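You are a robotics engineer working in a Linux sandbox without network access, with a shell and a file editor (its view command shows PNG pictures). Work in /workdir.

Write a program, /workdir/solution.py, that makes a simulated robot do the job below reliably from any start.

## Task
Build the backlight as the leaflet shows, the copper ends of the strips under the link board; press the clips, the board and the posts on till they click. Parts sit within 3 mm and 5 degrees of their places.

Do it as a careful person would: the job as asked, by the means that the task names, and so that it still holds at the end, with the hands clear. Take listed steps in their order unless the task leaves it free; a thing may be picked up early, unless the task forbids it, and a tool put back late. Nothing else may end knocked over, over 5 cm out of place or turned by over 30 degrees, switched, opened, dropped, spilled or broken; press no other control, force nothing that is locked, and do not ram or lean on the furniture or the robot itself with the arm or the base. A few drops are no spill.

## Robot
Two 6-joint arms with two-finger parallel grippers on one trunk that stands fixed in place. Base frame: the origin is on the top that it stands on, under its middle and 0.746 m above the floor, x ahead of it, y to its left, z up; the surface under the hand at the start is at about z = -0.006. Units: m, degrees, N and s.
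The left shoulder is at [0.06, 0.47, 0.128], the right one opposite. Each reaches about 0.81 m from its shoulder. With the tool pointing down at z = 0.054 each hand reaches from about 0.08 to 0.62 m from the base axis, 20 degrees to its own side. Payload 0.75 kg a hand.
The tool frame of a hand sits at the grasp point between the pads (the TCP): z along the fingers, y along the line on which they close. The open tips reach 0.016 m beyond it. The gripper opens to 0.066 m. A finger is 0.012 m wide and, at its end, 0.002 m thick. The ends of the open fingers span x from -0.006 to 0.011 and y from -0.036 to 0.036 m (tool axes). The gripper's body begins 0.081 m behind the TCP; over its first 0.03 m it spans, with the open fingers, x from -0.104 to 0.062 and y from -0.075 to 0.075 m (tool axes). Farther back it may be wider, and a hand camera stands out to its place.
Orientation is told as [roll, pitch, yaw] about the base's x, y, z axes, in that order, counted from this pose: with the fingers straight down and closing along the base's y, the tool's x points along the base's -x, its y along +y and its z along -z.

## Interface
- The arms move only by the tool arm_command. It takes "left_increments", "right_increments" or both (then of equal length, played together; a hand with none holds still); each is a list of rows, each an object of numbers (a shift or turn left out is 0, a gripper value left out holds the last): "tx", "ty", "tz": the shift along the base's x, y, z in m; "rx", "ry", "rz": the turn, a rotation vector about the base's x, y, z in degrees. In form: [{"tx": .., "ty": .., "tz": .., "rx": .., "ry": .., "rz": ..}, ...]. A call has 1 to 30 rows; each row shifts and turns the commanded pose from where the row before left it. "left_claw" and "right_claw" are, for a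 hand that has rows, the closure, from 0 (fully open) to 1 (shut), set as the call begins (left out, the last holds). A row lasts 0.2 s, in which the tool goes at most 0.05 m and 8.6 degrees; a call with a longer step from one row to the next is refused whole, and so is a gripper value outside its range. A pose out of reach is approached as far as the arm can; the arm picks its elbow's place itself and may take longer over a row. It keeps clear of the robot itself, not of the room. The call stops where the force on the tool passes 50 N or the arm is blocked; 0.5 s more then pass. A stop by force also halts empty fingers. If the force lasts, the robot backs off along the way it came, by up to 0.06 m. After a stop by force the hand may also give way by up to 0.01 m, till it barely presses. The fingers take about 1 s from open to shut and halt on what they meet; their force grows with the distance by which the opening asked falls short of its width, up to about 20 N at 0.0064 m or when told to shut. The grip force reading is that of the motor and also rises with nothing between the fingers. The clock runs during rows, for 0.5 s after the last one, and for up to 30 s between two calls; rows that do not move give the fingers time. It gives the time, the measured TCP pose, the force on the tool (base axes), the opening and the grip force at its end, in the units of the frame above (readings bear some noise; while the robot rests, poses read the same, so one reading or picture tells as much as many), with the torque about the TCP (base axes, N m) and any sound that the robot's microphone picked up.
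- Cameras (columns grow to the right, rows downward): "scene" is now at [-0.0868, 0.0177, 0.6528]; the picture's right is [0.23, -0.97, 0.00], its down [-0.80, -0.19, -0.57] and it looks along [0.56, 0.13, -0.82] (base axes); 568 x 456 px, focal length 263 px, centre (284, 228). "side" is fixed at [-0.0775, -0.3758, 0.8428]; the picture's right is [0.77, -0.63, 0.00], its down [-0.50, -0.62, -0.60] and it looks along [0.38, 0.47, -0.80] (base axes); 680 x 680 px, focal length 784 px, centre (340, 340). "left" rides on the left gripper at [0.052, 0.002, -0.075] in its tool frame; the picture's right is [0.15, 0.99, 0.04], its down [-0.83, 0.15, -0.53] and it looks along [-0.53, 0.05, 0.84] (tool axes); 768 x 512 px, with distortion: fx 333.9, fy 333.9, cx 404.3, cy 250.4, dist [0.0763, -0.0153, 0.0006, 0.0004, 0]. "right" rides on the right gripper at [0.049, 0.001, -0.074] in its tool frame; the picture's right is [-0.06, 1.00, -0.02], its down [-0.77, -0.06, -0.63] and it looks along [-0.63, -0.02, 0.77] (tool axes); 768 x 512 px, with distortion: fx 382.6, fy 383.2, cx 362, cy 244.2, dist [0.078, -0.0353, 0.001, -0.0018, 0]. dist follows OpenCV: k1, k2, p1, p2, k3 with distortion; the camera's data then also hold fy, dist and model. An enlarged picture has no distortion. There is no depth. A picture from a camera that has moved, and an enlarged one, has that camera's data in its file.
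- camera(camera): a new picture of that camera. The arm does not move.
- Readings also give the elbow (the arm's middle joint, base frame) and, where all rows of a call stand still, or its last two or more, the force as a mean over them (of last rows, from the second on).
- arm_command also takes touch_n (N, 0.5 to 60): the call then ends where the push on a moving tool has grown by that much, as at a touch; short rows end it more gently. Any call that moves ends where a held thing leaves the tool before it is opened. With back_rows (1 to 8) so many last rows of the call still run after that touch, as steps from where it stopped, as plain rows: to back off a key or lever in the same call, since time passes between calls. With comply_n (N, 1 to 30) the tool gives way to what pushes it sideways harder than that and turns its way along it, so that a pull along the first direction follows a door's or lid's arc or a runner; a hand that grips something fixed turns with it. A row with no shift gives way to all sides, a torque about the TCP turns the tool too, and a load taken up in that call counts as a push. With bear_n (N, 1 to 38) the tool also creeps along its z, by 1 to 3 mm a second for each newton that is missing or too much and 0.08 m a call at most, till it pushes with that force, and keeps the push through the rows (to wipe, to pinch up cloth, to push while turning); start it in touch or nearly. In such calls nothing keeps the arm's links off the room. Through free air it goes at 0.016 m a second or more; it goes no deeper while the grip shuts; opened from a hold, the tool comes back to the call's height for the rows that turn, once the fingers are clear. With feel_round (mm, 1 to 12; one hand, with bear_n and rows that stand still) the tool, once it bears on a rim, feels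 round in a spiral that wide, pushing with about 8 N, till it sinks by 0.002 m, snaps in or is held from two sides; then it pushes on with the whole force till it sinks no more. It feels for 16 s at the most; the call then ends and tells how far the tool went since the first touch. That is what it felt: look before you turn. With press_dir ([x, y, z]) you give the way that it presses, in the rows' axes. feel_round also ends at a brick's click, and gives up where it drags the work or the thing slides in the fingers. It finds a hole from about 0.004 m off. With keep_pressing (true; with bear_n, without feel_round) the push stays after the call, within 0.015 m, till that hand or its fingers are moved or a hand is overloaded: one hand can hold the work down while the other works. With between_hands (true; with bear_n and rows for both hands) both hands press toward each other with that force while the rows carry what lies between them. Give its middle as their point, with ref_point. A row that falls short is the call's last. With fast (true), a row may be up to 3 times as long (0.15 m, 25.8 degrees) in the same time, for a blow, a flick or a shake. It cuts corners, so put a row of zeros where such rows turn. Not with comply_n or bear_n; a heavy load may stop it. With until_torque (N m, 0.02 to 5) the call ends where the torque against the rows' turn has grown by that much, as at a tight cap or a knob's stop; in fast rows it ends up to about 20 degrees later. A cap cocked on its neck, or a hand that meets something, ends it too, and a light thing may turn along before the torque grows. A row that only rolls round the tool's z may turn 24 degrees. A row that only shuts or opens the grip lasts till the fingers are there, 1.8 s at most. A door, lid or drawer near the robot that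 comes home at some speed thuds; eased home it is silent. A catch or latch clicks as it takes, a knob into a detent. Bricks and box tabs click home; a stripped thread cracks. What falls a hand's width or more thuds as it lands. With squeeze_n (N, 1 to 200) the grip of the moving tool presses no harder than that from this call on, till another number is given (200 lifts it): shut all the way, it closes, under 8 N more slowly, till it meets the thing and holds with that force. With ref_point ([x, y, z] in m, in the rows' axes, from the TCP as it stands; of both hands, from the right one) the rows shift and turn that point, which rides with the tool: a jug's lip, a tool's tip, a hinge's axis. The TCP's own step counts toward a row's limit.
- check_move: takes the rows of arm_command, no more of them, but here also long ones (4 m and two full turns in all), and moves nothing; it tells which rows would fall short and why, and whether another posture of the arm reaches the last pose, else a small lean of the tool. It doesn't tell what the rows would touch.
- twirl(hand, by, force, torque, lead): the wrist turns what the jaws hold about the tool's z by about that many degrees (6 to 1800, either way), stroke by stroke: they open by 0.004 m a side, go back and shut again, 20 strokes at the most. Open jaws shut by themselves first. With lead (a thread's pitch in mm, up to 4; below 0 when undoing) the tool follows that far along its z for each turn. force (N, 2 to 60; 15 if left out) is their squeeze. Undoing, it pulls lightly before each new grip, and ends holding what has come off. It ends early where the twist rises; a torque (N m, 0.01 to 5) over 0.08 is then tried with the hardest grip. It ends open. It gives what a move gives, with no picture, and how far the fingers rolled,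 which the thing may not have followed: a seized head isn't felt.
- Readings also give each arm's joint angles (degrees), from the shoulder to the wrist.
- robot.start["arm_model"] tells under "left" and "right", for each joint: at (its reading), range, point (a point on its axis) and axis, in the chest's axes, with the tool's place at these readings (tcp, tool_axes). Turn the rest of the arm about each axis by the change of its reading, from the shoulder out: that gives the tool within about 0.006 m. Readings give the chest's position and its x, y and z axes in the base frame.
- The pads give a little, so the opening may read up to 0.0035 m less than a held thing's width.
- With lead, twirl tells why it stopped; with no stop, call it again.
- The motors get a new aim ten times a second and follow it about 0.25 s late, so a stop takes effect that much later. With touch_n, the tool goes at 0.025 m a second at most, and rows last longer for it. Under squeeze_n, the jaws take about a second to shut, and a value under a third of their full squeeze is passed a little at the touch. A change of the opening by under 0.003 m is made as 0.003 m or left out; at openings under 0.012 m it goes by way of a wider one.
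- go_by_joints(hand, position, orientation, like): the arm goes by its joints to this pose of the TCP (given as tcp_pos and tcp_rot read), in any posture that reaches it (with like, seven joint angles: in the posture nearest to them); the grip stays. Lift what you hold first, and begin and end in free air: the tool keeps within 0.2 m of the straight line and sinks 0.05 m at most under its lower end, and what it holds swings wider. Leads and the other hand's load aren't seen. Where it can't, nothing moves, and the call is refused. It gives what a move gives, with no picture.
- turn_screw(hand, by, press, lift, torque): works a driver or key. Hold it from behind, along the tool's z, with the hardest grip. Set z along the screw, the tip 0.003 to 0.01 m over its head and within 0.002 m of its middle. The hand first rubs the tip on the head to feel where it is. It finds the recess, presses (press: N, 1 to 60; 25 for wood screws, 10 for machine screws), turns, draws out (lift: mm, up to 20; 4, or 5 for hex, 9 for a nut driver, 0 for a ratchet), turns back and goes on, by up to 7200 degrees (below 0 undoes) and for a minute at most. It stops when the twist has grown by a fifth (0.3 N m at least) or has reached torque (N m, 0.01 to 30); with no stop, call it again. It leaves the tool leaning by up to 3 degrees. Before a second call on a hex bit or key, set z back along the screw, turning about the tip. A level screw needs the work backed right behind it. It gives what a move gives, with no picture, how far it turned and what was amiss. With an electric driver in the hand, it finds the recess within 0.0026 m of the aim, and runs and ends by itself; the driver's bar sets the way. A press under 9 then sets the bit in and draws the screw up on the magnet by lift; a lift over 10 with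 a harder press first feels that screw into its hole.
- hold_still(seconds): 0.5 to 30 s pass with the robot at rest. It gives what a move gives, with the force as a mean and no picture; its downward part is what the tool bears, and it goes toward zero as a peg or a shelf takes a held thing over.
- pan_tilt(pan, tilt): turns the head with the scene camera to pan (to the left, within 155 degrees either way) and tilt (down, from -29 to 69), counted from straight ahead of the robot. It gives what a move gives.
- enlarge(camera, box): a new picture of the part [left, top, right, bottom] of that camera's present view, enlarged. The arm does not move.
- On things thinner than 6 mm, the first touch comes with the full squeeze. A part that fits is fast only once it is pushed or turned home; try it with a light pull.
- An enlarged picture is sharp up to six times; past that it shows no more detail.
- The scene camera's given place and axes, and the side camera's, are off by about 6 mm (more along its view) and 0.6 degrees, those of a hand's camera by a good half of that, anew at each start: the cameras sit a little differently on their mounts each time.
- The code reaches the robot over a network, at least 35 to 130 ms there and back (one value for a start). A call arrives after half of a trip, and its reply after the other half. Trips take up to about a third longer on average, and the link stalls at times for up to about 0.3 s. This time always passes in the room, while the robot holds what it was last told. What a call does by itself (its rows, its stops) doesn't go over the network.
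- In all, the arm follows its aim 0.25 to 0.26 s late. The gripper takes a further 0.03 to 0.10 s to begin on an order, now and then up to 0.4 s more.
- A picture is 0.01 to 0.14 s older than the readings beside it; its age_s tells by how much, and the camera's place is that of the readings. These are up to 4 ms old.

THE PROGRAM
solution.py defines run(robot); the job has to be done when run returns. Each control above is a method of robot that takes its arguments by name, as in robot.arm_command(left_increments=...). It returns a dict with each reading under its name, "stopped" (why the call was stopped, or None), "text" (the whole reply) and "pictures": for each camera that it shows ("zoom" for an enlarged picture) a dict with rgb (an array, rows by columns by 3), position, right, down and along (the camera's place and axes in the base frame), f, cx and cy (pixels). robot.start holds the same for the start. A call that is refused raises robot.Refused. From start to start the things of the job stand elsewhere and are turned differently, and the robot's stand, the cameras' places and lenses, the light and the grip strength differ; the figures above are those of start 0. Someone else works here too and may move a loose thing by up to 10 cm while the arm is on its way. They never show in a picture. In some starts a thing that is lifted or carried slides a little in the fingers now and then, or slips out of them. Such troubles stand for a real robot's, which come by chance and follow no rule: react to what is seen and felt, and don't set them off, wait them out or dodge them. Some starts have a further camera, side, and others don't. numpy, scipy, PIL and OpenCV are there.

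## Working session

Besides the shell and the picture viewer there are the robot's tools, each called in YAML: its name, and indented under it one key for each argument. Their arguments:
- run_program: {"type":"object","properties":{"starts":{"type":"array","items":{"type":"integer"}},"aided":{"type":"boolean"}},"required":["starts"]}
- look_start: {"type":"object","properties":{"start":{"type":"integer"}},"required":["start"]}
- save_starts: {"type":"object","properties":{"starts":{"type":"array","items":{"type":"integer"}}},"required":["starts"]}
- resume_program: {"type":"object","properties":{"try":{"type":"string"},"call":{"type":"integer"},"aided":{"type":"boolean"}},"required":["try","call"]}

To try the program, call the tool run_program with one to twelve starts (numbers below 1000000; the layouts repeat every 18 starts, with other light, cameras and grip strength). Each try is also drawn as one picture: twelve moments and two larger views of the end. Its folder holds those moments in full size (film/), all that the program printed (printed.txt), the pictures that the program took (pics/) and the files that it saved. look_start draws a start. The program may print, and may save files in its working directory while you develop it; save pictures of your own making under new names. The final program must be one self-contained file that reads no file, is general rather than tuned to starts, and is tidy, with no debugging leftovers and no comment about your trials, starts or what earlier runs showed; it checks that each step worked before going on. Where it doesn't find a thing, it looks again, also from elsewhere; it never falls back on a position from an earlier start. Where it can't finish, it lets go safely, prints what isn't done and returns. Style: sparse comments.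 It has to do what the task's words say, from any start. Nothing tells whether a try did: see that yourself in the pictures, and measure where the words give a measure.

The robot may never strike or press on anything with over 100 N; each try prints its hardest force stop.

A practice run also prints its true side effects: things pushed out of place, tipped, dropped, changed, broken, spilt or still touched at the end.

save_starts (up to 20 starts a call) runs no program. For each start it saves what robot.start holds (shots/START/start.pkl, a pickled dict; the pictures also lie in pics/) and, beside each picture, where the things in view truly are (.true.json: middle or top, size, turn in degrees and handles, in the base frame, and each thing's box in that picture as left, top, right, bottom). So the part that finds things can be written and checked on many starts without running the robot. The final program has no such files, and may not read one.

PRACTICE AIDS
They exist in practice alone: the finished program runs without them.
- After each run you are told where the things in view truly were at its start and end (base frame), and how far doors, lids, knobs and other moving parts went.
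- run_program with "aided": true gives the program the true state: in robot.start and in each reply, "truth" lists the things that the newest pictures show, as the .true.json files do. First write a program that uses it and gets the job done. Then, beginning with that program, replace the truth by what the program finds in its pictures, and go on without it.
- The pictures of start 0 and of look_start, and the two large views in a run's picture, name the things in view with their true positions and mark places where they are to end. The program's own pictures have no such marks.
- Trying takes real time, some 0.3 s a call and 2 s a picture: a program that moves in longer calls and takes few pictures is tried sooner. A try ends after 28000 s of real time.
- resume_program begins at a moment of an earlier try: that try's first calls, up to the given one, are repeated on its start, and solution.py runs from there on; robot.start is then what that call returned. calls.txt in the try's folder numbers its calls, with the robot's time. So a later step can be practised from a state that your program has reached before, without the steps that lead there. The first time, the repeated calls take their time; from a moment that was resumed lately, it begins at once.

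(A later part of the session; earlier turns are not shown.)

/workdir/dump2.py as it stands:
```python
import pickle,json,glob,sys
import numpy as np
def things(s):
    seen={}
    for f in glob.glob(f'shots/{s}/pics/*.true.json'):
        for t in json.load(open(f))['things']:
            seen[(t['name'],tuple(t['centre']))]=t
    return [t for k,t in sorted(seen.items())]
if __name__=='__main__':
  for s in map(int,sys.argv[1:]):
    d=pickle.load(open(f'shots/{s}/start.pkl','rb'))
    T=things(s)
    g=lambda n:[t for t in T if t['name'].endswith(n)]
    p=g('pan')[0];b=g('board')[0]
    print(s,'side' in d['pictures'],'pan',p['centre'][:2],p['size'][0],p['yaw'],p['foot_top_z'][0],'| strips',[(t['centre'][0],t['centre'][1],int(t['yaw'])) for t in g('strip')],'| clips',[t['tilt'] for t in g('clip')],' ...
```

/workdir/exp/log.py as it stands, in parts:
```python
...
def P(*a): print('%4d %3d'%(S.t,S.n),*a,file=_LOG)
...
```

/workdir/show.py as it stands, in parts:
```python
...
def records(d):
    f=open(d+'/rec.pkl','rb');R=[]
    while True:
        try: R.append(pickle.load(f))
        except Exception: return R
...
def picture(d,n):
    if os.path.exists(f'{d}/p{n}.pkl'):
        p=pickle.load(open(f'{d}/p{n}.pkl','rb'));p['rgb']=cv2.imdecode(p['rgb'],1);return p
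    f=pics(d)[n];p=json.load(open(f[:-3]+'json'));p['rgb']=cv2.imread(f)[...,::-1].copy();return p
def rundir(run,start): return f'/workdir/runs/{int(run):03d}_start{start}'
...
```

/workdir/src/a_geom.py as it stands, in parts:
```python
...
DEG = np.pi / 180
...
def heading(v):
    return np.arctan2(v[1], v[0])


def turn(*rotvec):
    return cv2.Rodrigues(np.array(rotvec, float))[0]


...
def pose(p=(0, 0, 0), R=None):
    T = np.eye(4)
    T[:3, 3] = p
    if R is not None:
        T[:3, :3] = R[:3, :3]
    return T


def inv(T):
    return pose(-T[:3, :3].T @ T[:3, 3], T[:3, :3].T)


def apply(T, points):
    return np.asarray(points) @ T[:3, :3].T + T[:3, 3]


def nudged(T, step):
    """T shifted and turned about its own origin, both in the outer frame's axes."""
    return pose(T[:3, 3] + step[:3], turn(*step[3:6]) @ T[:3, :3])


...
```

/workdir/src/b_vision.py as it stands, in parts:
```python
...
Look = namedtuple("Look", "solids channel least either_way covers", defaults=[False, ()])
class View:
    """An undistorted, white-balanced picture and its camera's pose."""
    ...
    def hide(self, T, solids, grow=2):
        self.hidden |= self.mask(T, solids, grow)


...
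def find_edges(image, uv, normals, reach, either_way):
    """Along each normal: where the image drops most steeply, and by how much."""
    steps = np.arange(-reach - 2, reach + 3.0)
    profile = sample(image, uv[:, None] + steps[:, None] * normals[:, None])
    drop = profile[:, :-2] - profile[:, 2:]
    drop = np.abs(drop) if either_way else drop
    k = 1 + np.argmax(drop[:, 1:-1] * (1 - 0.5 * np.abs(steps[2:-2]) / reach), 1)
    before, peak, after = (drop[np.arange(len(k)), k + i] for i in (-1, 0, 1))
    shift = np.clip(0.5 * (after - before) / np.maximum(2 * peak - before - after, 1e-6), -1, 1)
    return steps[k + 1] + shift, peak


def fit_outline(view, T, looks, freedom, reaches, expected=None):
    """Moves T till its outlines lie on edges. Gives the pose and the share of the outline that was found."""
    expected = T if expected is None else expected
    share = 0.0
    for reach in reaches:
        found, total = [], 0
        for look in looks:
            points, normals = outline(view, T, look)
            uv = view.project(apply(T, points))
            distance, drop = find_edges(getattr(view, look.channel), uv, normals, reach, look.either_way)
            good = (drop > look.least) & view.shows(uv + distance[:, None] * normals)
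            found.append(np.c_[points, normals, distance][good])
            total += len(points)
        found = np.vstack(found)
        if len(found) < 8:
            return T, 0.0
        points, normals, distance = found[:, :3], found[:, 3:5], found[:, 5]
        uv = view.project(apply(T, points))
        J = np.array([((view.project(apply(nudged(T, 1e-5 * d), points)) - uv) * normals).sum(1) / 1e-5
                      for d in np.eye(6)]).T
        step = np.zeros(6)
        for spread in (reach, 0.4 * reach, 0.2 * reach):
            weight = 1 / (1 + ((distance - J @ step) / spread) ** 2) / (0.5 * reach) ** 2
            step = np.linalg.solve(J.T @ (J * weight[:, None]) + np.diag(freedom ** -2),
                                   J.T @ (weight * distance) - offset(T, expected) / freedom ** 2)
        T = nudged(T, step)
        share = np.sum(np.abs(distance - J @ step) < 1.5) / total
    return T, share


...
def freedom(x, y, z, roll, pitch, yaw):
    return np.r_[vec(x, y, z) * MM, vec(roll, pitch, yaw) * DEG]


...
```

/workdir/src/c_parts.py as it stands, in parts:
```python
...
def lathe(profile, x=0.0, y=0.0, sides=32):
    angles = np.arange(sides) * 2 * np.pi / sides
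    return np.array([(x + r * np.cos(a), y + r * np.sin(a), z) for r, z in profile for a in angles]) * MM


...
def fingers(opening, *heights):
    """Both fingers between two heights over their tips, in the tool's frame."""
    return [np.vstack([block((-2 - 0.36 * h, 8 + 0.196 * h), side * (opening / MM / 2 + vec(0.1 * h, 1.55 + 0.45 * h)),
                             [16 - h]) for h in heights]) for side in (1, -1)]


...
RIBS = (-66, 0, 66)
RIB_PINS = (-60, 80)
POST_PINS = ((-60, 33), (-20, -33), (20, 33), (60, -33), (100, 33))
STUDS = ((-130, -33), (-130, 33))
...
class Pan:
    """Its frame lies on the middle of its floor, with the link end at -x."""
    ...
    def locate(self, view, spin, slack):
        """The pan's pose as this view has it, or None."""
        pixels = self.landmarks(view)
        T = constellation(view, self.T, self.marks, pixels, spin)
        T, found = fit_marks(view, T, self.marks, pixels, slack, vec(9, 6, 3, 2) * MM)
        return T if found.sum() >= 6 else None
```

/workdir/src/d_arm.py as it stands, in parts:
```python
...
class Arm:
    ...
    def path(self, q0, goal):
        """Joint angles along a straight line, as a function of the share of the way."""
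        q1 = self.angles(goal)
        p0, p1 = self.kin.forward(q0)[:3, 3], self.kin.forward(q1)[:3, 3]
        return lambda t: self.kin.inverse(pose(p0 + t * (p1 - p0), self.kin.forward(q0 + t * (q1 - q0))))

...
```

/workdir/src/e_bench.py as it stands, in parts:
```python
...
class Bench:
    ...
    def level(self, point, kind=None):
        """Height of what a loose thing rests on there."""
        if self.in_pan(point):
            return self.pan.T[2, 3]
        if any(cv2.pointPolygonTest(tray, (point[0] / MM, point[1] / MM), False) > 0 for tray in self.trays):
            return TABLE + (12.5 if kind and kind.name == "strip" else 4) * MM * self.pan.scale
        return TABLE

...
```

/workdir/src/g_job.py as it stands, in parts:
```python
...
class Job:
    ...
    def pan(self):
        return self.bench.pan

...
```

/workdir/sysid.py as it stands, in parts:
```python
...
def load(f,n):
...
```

View /workdir/v/a.png

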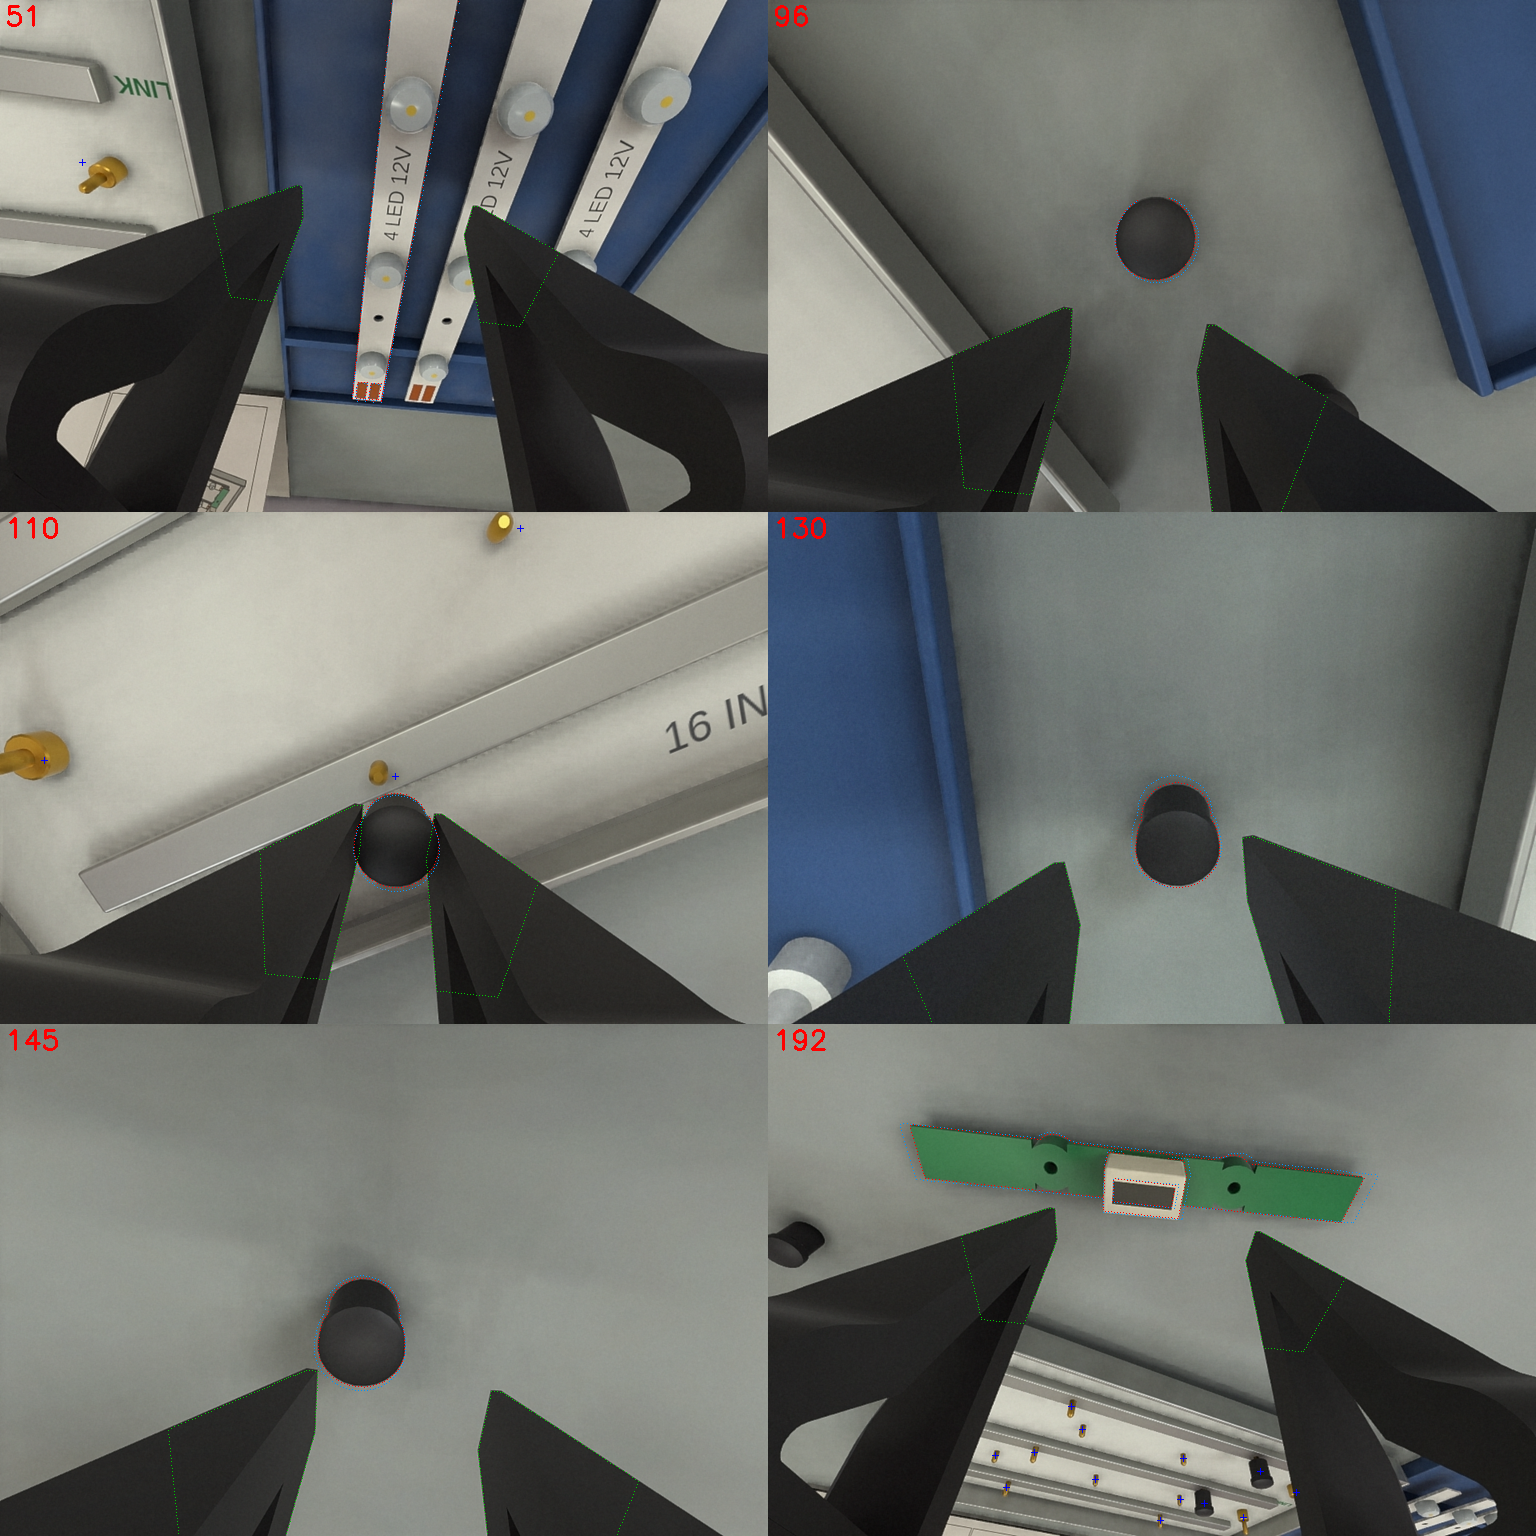

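```bash
cd /workdir && python3 dump2.py 3 2>&1 | cut -c1-200 | head -30; grep -n "marks" runs/010_start3/log.txt | head -24; cat shots/3/pics/000_scene.true.json | head -c 1500
```

```text
3 True pan [0.329, 0.098] 0.331 -95.0 -0.002 | strips [(0.376, 0.408, -180), (0.382, 0.331, 176), (0.382, 0.366, 175)] | clips [0, 0, 0, 0, 0, 0] posts [90, 90, 0, 90, 90] board [0.273, -0.322] 79.0 0
3:   8   5    marks 13 [0.4 0.0 1.8][-0.1 0.0 0.1]
6:  12   9    marks 10 [0.1 0.1 0.2][2.8 -1.8 0.3]
13:  20  14    marks 9 [-0.8 -1.0 1.5][-1.1 -0.1 0.6]
16:  25  17    marks 9 [0.3 -0.3 1.9][-0.1 0.4 0.3]
19:  29  19    marks 9 [0.2 -0.1 -3.2][0.9 -0.5 -0.0]
22:  33  21    marks 11 [0.8 -0.2 1.6][-0.7 0.2 -0.1]
25:  39  23    marks 10 [0.4 0.1 -2.2][-0.3 -0.2 0.0]
28:  42  25    marks 11 [-0.2 -0.0 2.1][-0.6 0.4 -0.1]
31:  46  27    marks 11 [0.3 0.1 0.6][0.2 0.0 0.0]
37:  55  32    marks 12 [-0.4 0.5 -1.7][2.1 1.0 0.3]
40:  59  34    marks 7 [-0.1 0.2 -1.0][-0.2 -0.2 0.6]
43:  63  36    marks 11 [0.0 0.0 -3.0][0.4 0.1 0.0]
46:  69  38    marks 11 [-0.3 -0.1 3.3][-0.3 0.9 -0.1]
49:  71  40    marks 7 [0.0 -0.0 -3.3][-0.2 0.3 0.0]
52:  75  42    marks 13 [-0.1 -0.1 1.1][0.2 -0.0 -0.0]
55:  80  44    marks 13 [-0.0 -0.1 2.3][-0.1 0.1 0.1]
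72: 100  59    marks 13 [0.6 0.2 1.2][-0.1 0.0 0.1]
88: 119  73    marks 13 [0.7 0.3 1.1][-0.1 0.0 0.1]
105: 140  88    marks 13 [0.8 0.3 0.9][-0.1 0.0 0.1]
132: 176 110    marks 3 [2.0 2.7 -1.4][-0.3 -0.0 -0.1]
193: 247 152    marks 2 [4.5 1.7 -0.5][-0.1 -0.0 -0.3]
261: 327 201    marks 1 [4.4 0.9 -0.0][-0.0 0.0 -0.3]
297: 370 227    marks 11 [-0.5 0.0 -1.2][-0.1 0.1 -0.1]
339: 434 259    marks 2 [4.2 2.4 -0.9][-0.1 0.2 -1.2]
{"time_s": 0.0, "things": [{"name": "backlight pan", "centre": [0.329, 0.098, 0.01], "size": [0.331, 0.204, 0.025], "yaw": -95.0, "tilt": 0, "foot_top_z": [-0.002, 0.023], "box": [200, 180, 336, 266]}, {"name": "backlight strip", "centre": [0.376, 0.408, 0.016], "size": [0.272, 0.018, 0.01], "yaw": -180.0, "tilt": 0, "foot_top_z": [0.011, 0.021], "box": [147, 160, 184, 235]}, {"name": "backlight strip", "centre": [0.382, 0.366, 0.016], "size": [0.272, 0.018, 0.01], "yaw": 175.0, "tilt": 0, "foot_top_z": [0.011, 0.021], "box": [159, 160, 201, 235]}, {"name": "backlight strip", "centre": [0.382, 0.331, 0.016], "size": [0.272, 0.018, 0.01], "yaw": 176.0, "tilt": 0, "foot_top_z": [0.011, 0.021], "box": [172, 161, 211, 236]}, {"name": "black strip clip", "centre": [0.197, -0.186, 0.009], "size": [0.015, 0.015, 0.015], "yaw": -12.0, "tilt": 0, "foot_top_z": [0.002, 0.016], "box": [376, 273, 383, 280]}, {"name": "black strip clip", "centre": [0.207, -0.108, 0.005], "size": [0.015, 0.015, 0.015], "yaw": 136.0, "tilt": 0, "foot_top_z": [-0.002, 0.012], "box": [344, 266, 350, 273]}, {"name": "black strip clip", "centre": [0.238, -0.192, 0.009], "size": [0.015, 0.015, 0.015], "yaw": -50.0, "tilt": 0, "foot_top_z": [0.002, 0.016], "box": [378, 258, 385, 265]}, {"name": "black strip clip", "centre": [0.259, -0.104, 0.005], "size": [0.015, 0.015, 0.015], "yaw":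 117.0, "tilt": 0, "foot_top_z": [-0.002, 0.012], "box": [342, 247, 348, 254]}, {"name": "black strip clip", "centre": [0.312, -0.1
```

```bash
cd /workdir && python3 show.py 10 3 14 121 201 208 217 220 259 277 280 c=3 s=0.8; python3 - <<'EOF'
import sys;sys.path.insert(0,'/workdir')
from show import *
R=records(rundir(10,3))
for r in R:
    if r['what']=='cmd' and r['n'] in(10,11,12,13): print(r['n'],r['r']['left_ft_force'],r['r']['left_tcp_pos'])
    if r['what'] in('look','scene') and r['n']<20: print(r['n'],r['scale'],r['pan'][:3,3]*1000)
EOF
```

```text
5 1.0 [300.0  70.0  -3.0]
6 0.9678590794416095 [326.0  98.1  -3.0]
8 0.9678590794416095 [326.0  98.1  -3.0]
9 0.9678590794416095 [326.0  98.1  -3.0]
10 [0.0, -1.4, 2.7] [0.3299, 0.0989, 0.0347]
11 [0.5, -0.9, 1.3] [0.3326, 0.0989, 0.0348]
12 [0.3, -0.1, 8.3] [0.3327, 0.1014, 0.0209]
13 [0.5, -1.4, 10.5] [0.3328, 0.1014, 0.0209]
14 0.9678590794416095 [326.0  98.1  -3.0]
17 0.9574222379123137 [326.0  98.1  -3.0]
19 0.9574222379123137 [326.0  98.1  -3.0]
```

View /workdir/v/a.png

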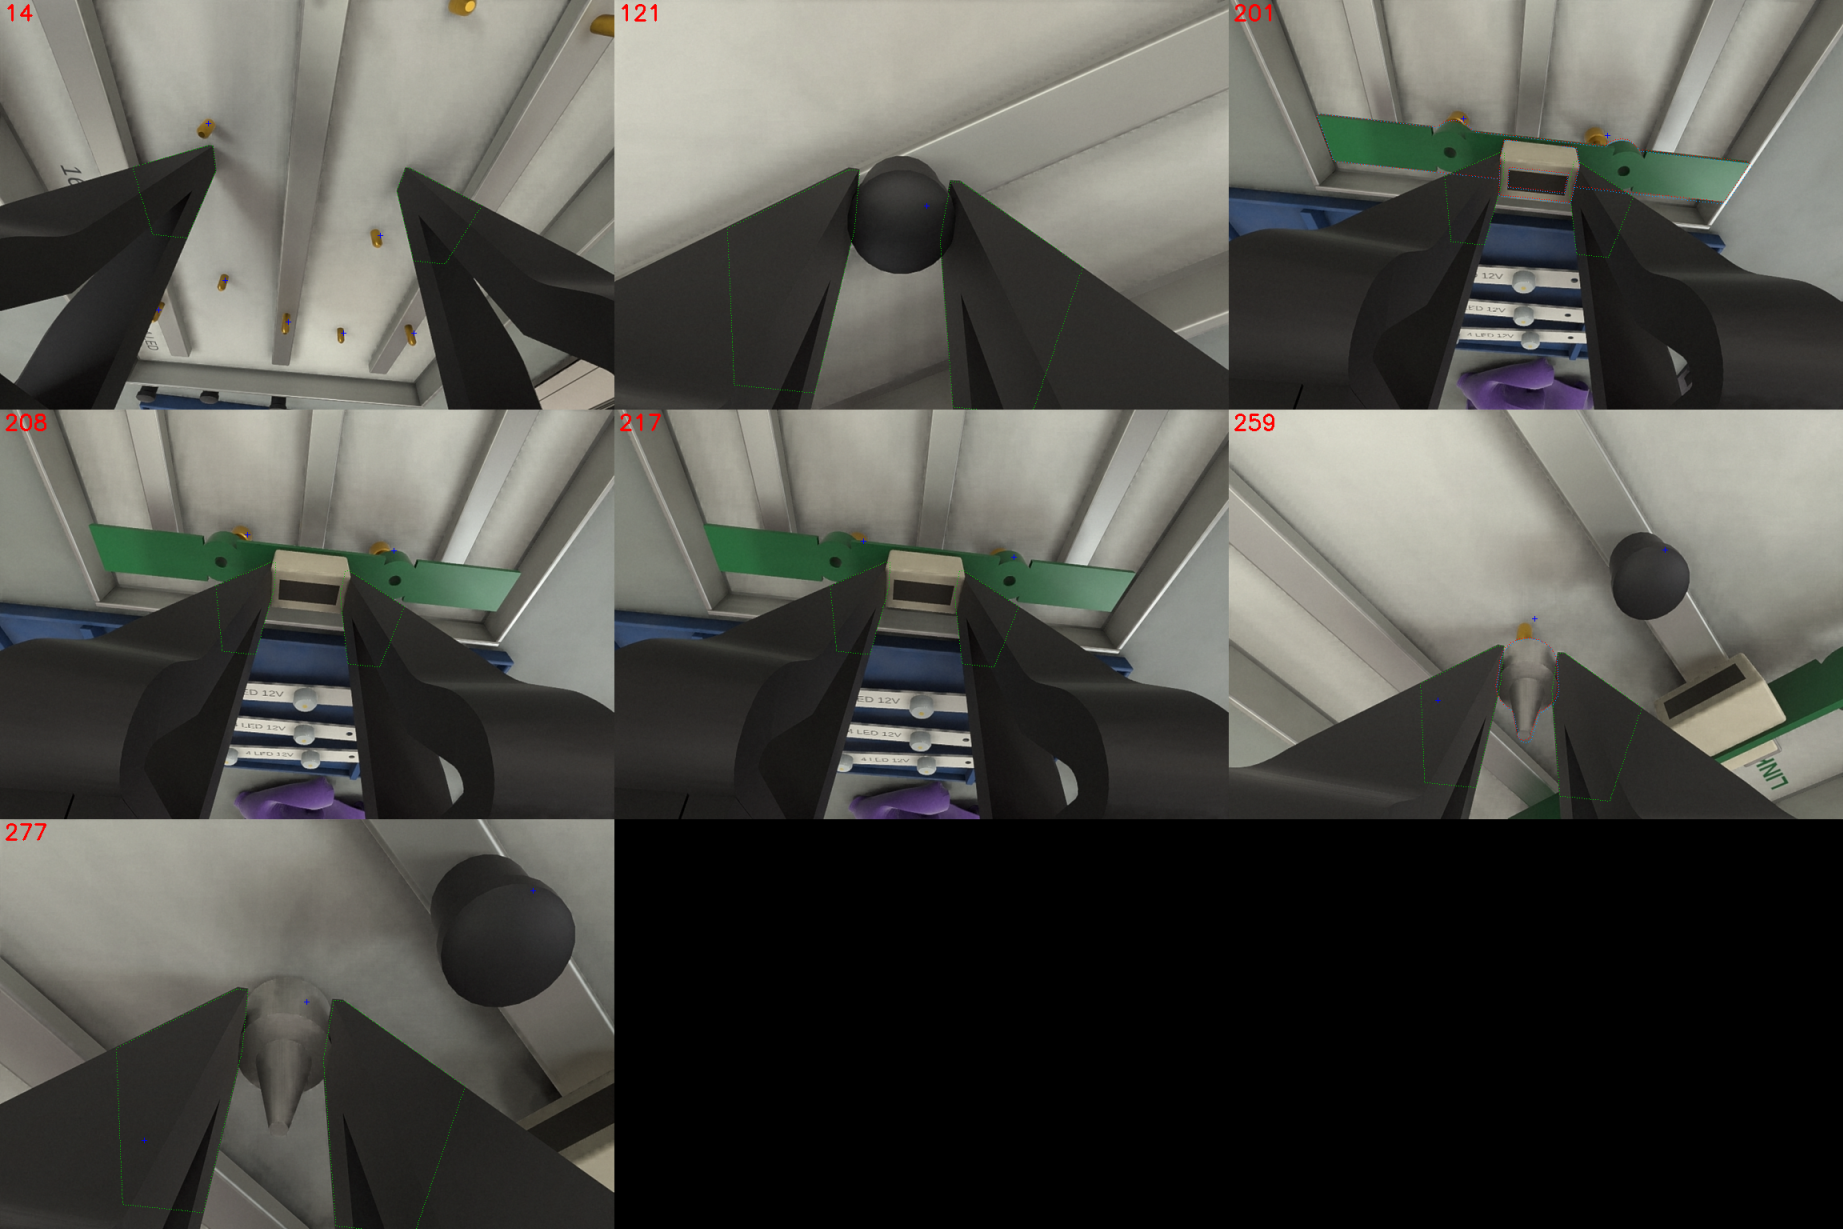

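```bash
cd /workdir
python3 show.py 10 3 225 234 241 244 249 280 c=3 s=0.65
```

```text
(no output)
```

View /workdir/v/a.png

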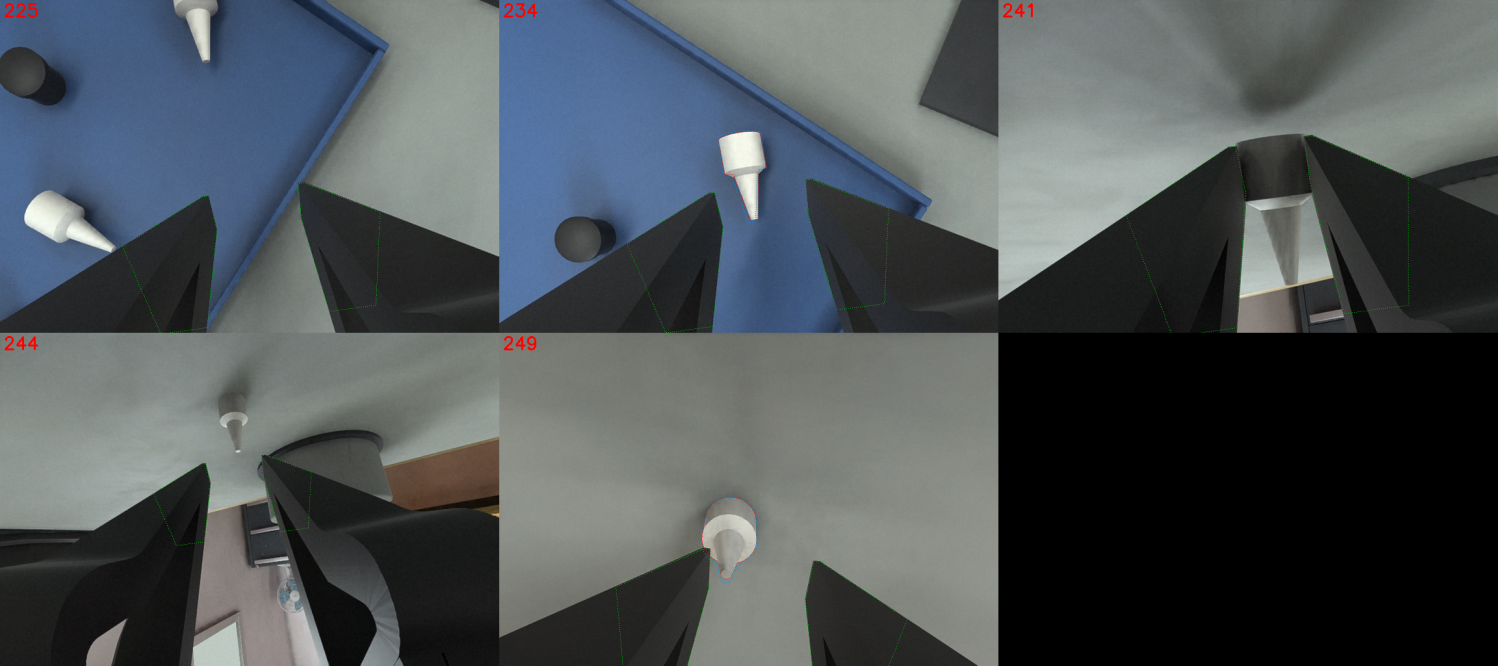

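```bash
cd /workdir && sed -n 1,25p panmodel.py | cut -c1-260; cat exp/e6.py | cut -c1-200
```

```text
import sys,pickle
sys.path.insert(0,'src')
from b_vision import *
np.set_printoptions(precision=2,suppress=True,linewidth=200)
L=[e for e in pickle.load(open('runs/004_start0/log.pkl','rb')) if e['tag']=='panz']+[e for e in pickle.load(open('runs/003_start0/log.pkl','rb')) if e['tag'] in('scene','side')]
s=0.361/0.34
Tp=pose([0.283,0.109,-0.006+0.003*s],turn(0,0,-154*DEG))
P=dict(xs=-130,xa=-64.5,xb=76.5,yr=66,yp=33,ys=33,r=2,rt=1,ch=1.5,hp=7,zr=6,hr=15,Rs=4.5,zs=7,hs=17,rs=2,x1=-20,x2=60,x3=20)
def solids(p):
    pin=lambda x,y,a,b,r:lathe([(r,a),(r,b-p['ch']),(p['rt'],b)],x,y,24)*s
    S=[pin(x,y*p['yp'],0,p['hp'],p['r']) for x,y in((-60,1),(p['x3'],1),(100,1),(p['x1'],-1),(p['x2'],-1))]
    S+=[pin(x,y*p['yr'],p['zr'],p['hr'],p['r']) for x in(p['xa'],p['xb']) for y in(-1,0,1)]
    S+=[lathe([(p['Rs'],0),(p['Rs'],p['zs'])],p['xs'],y*p['ys'],24)*s for y in(-1,1)]
    S+=[pin(p['xs'],y*p['ys'],p['zs'],p['hs'],p['rs']) for y in(-1,1)]
    return S
def sdist(v,T,S,uv):
    D=[]
    for so in S:
        h=cv2.convexHull(v.project(apply(T,so)).astype(np.float32),returnPoints=False)[:,0]
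        a=v.project(apply(T,so))[h]; d=np.roll(a,-1,0)-a; n=np.c_[d[:,1],-d[:,0]]/(norm(d,axis=1)[:,None]+1e-12)
        D.append((uv@n.T-(n*a).sum(1)).max(1))
    return np.min(D,0)
if __name__=='__main__':
  V=[];TT=[];E=[]
  for e in L:
import pickle
np.set_printoptions(linewidth=200,formatter={'float':lambda x:'%5.1f'%x})
def run(robot):
    LOG=[]
    init=View.__init__
    def keep(self,p,T=None): init(self,p,T); self.pic=p
    View.__init__=keep
    L=Arm(robot,'left');R=Arm(robot,'right');B=Bench(robot)
    def log(tag,v,A=None): LOG.append(dict(tag=tag,pic=v.pic,T=v.T,read=A and A.read,w=A and A.width,arm=A and A.name,bias=A and A.bias)); return v
    park=lambda A:A.travel(pose([.25,np.sign(A.kin.shoulder[1])*.52,.22],attitude(0)))
    park(L);park(R)
    robot.pan_tilt(pan=0,tilt=58)
    r=robot.camera(camera='scene');truth=r['truth'];B.wide=log('wide',View(r['pictures']['scene']))
    log('all',B.view(vec(.33,.05,0),(.3,.58)))
    for y in(-.235,.4,.07): v=log('tile',B.view(vec(.32,y,0),(.25,.235)))
    T=B.pan.locate(v,np.pi,freedom(20,20,40,.5,.5,4))
    sc=(v.T[2,3]+.003)/(v.T[2,3]-T[2,3]); p=v.T[:3,3]+sc*(T[:3,3]-v.T[:3,3])
    P=B.pan=Pan(sc,pose(p,turn(0,0,heading(T[:,0]))))
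    def sight(A,tag):
        v=A.look();T=P.locate(v,12*DEG,freedom(20,20,20,4,4,4))
        if T is not None: A.bias=offset(P.T@inv(T)@A.tool,A.read);v.T=A.tool@A.camera
        print(tag,A.name[0],T is not None,A.bias[:3]/MM,A.bias[3:]/DEG,A.q/DEG);log(tag if T is not None else 'none',v,A)
    ts=[t for t in truth if 'pan' in t['name']][0]['size'][0]/.34
    yaw=heading(P.T[:,0]); sg=1
    if abs(wrap(yaw+60*DEG))>90*DEG: yaw+=np.pi;sg=-1
    at=lambda z:pose(apply(P.T,vec(-20*sg,33*sg,z)*MM),attitude(yaw))
    L.travel(at(130));L.find_own_fingers();sight(L,'first')
    for mode in range(3):
        L.grip(.016)
        L.travel(at(26));print('settle',L.settle(at(26)));sight(L,'low');r0=L.read;f0=L.force
        if mode==0: r=L.travel(at(10),.005)
        if mode==1: r=L.send([np.zeros(6)]*3,bear_n=3)
        if mode==2: r=L.send([vec(0,0,-.002,0,0,0)]*15,touch_n=8)
        print(' mode',mode,offset(L.read,r0)[:3]/MM,f0,L.force,r['stopped'],r['text'][:200] if mode==1 else '')
        sight(L,'touch')
        tip=apply(L.tool,np.vstack(fingers(L.width,0)))[:,2].min()-P.T[2,3];cam=(L.tool@L.camera)[2,3]-P.T[2,3]
        print(' scale scene %.3f touch %.3f true %.3f'%(sc,sc*(cam-tip)/cam,ts))
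        L.travel(at(60));print(' up err',offset(L.tool,at(60))[:3]/MM)
    P=Pan(ts,P.T)
    for A in(L,R):
        c=P.T[:3,3]*[1,1,0]+[0,0,.13]
        if A is R:
            park(L);c=vec(c[0]-.03,min(c[1],0.0),.13);R.travel(pose(c,attitude(90*DEG)));R.find_own_fingers()
        a=heading(c-A.kin.shoulder)
        for y,p in((0,0),(80,0),(80,35),(80,-45),(-80,0),(-80,35),(-80,-45),(-30,-45),(0,0),(140,0),(140,35),(0,0)):
            Rm=attitude(a+y*DEG,p*DEG);d=(pose(R=Rm)@A.camera)[:3,2]
            G=pose(c-d*[1,1,0]*(.1 if A is L else .03),Rm)
            if A.angles(G)[2]<15*DEG: continue
            A.travel(G);print(' err',offset(A.tool,G)[:3]/MM,offset(A.tool,G)[3:]/DEG,end=' ');print(A.settle(G,across=.4*MM,yaw=.3*DEG),end=' ');sight(A,'tilt%4d%4d'%(y,p))
    pickle.dump(dict(log=LOG,truth=truth),open('log.pkl','wb'))
    print(' '*2500)
```

```bash
cd /workdir && python3 - <<'EOF'
import re
s=open('src/b_vision.py').read()
old=s[s.index("    drop = profile[:, :-2]"):s.index("def fit_outline")]
new='''    drop, steep = (level[:, :-2] - level[:, 2:] for level in (profile, np.sinh(profile)))
    if either_way:
        drop, steep = np.abs(drop), np.abs(steep)
    rows, k = np.arange(len(uv)), 1 + np.argmax(steep[:, 1:-1] * (1 - 0.5 * np.abs(steps[2:-2]) / reach), 1)
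    before, peak, after = (steep[rows, k + i] for i in (-1, 0, 1))
    shift = np.clip(0.5 * (after - before) / np.maximum(2 * peak - before - after, 1e-6), -1, 1)
    return steps[k + 1] + shift, drop[rows, k]


'''
open('src/b_vision.py','w').write(s.replace(old,new))
EOF
cat > t8.py <<'EOF'
from show import *
def pin(x,y,a,b): return lathe([(1.7,a),(1.7,b-1.15),(1.2,b)],x,y,16)
def looks(s):
    S=[pin(x,y,6,15) for x in RIB_PINS for y in RIBS]+[pin(x,y,0,7) for x,y in POST_PINS]+[pin(x,y,7.6,18.2) for x,y in STUDS]+[lathe([(4.5,0),(4.5,7.6)],x,y) for x,y in STUDS]
    return [Look([a*s for a in S],'yellow',0.1)]
def test(v,tool,w,pan,ts):
    v.hide(tool,fingers(w,0,80),2)
    T=pan.locate(v,12*DEG,freedom(20,20,20,4,4,4))
    if T is None: T=pan.T
    out=[]
    T2,sh=fit_outline(v,T,looks(pan.scale),freedom(20,20,20,4,4,4),(5,3,3,2,2))
    for T in(T,T2):
        tl=inv(T)@tool;tip=apply(tl,np.vstack(fingers(w,0)))[:,2].min();cam=(inv(T)@v.T)[2,3]
        out+=[(pan.scale*(cam-tip)/cam/ts-1)*100]
    return '%5.1f %5.1f (%.2f)'%(*out,sh)
if __name__=='__main__':
  for s in range(9):
    D=pickle.load(open(f'runs/009_start{s}/log.pkl','rb'));ts=[t for t in D['truth'] if 'pan' in t['name']][0]['size'][0]/.34
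    v=View(D['log'][4]['pic']);P=Pan(1,pose((.3,.07,-.003)));T=P.locate(v,np.pi,freedom(20,20,40,.5,.5,4))
    sc=(v.T[2,3]+.003)/(v.T[2,3]-T[2,3]); p=v.T[:3,3]+sc*(T[:3,3]-v.T[:3,3]);P=Pan(sc,pose(p,turn(0,0,heading(T[:,0]))))
    print(s,[test(View(e['pic'],e['T']),nudged(e['read'],e['bias']),e['w'],P,ts) for e in D['log'] if e['tag']=='touch'])
  d=rundir(10,3);r=[r for r in records(d) if r['n']==14 and r['what']=='look'][0]
  print(test(View(picture(d,14),r['cam']),r['tool'],r['w'],Pan(r['scale'],r['pan']),.9725))
EOF
python3 t8.py
```

```text
0 []
1 ['  0.3   0.4 (0.94)', ' -8.8  -8.8 (1.00)', '  0.2   0.3 (0.97)']
2 [' -0.0  -0.2 (0.81)', '-11.7 -11.7 (0.79)', ' -0.1  -0.2 (0.80)']
3 ['  0.2   0.3 (0.96)', '-11.4 -11.3 (1.00)', '  0.2   0.4 (0.97)']
4 [' -0.1   0.0 (0.92)', '-11.1 -10.9 (0.99)', ' -0.2  -0.1 (0.93)']
5 ['  0.3   0.3 (0.98)', ' -8.9  -8.9 (1.00)', '  0.2   0.3 (0.97)']
6 ['  0.2   0.1 (1.00)', ' -4.6  -4.7 (1.00)', '  0.2   0.1 (1.00)']
7 []
8 ['  0.3   0.2 (1.00)', ' -6.5  -6.4 (1.00)', '  0.3   0.3 (1.00)']
 -1.6  -0.1 (0.97)
```

```bash
cd /workdir && cat > t9.py <<'EOF'
from show import *
X=[];Y=[]
for a in sys.argv[2:]:
  R=records(rundir(sys.argv[1],a));C={r['n']:r for r in R if r['what']=='cmd'}
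  for r in R:
    if r['what']=='bear':
        c=C[r['n']];nm='left' if 'left_increments' in c['k'] else 'right'
        X.append(r['lead']);Y.append(-r['J'].T@np.r_[c['r'][nm+'_ft_force'],c['r'][nm+'_torque']])
X=np.array(X);Y=np.array(Y)
for j in range(6):
    k=np.polyfit(X[:,j],Y[:,j],1);print(j,k,'res %.2f'%np.std(Y[:,j]-np.polyval(k,X[:,j])),'std %.2f'%np.std(Y[:,j]))
EOF
python3 t9.py 10 3
```

```text
0 [-97.6   0.1] res 0.24 std 0.26
1 [228.5   0.4] res 1.29 std 3.22
2 [212.2   0.1] res 1.43 std 2.65
3 [ 40.3   0.1] res 0.14 std 0.28
4 [110.0  -0.3] res 0.60 std 1.04
5 [ -4.5   0.0] res 0.04 std 0.05
```

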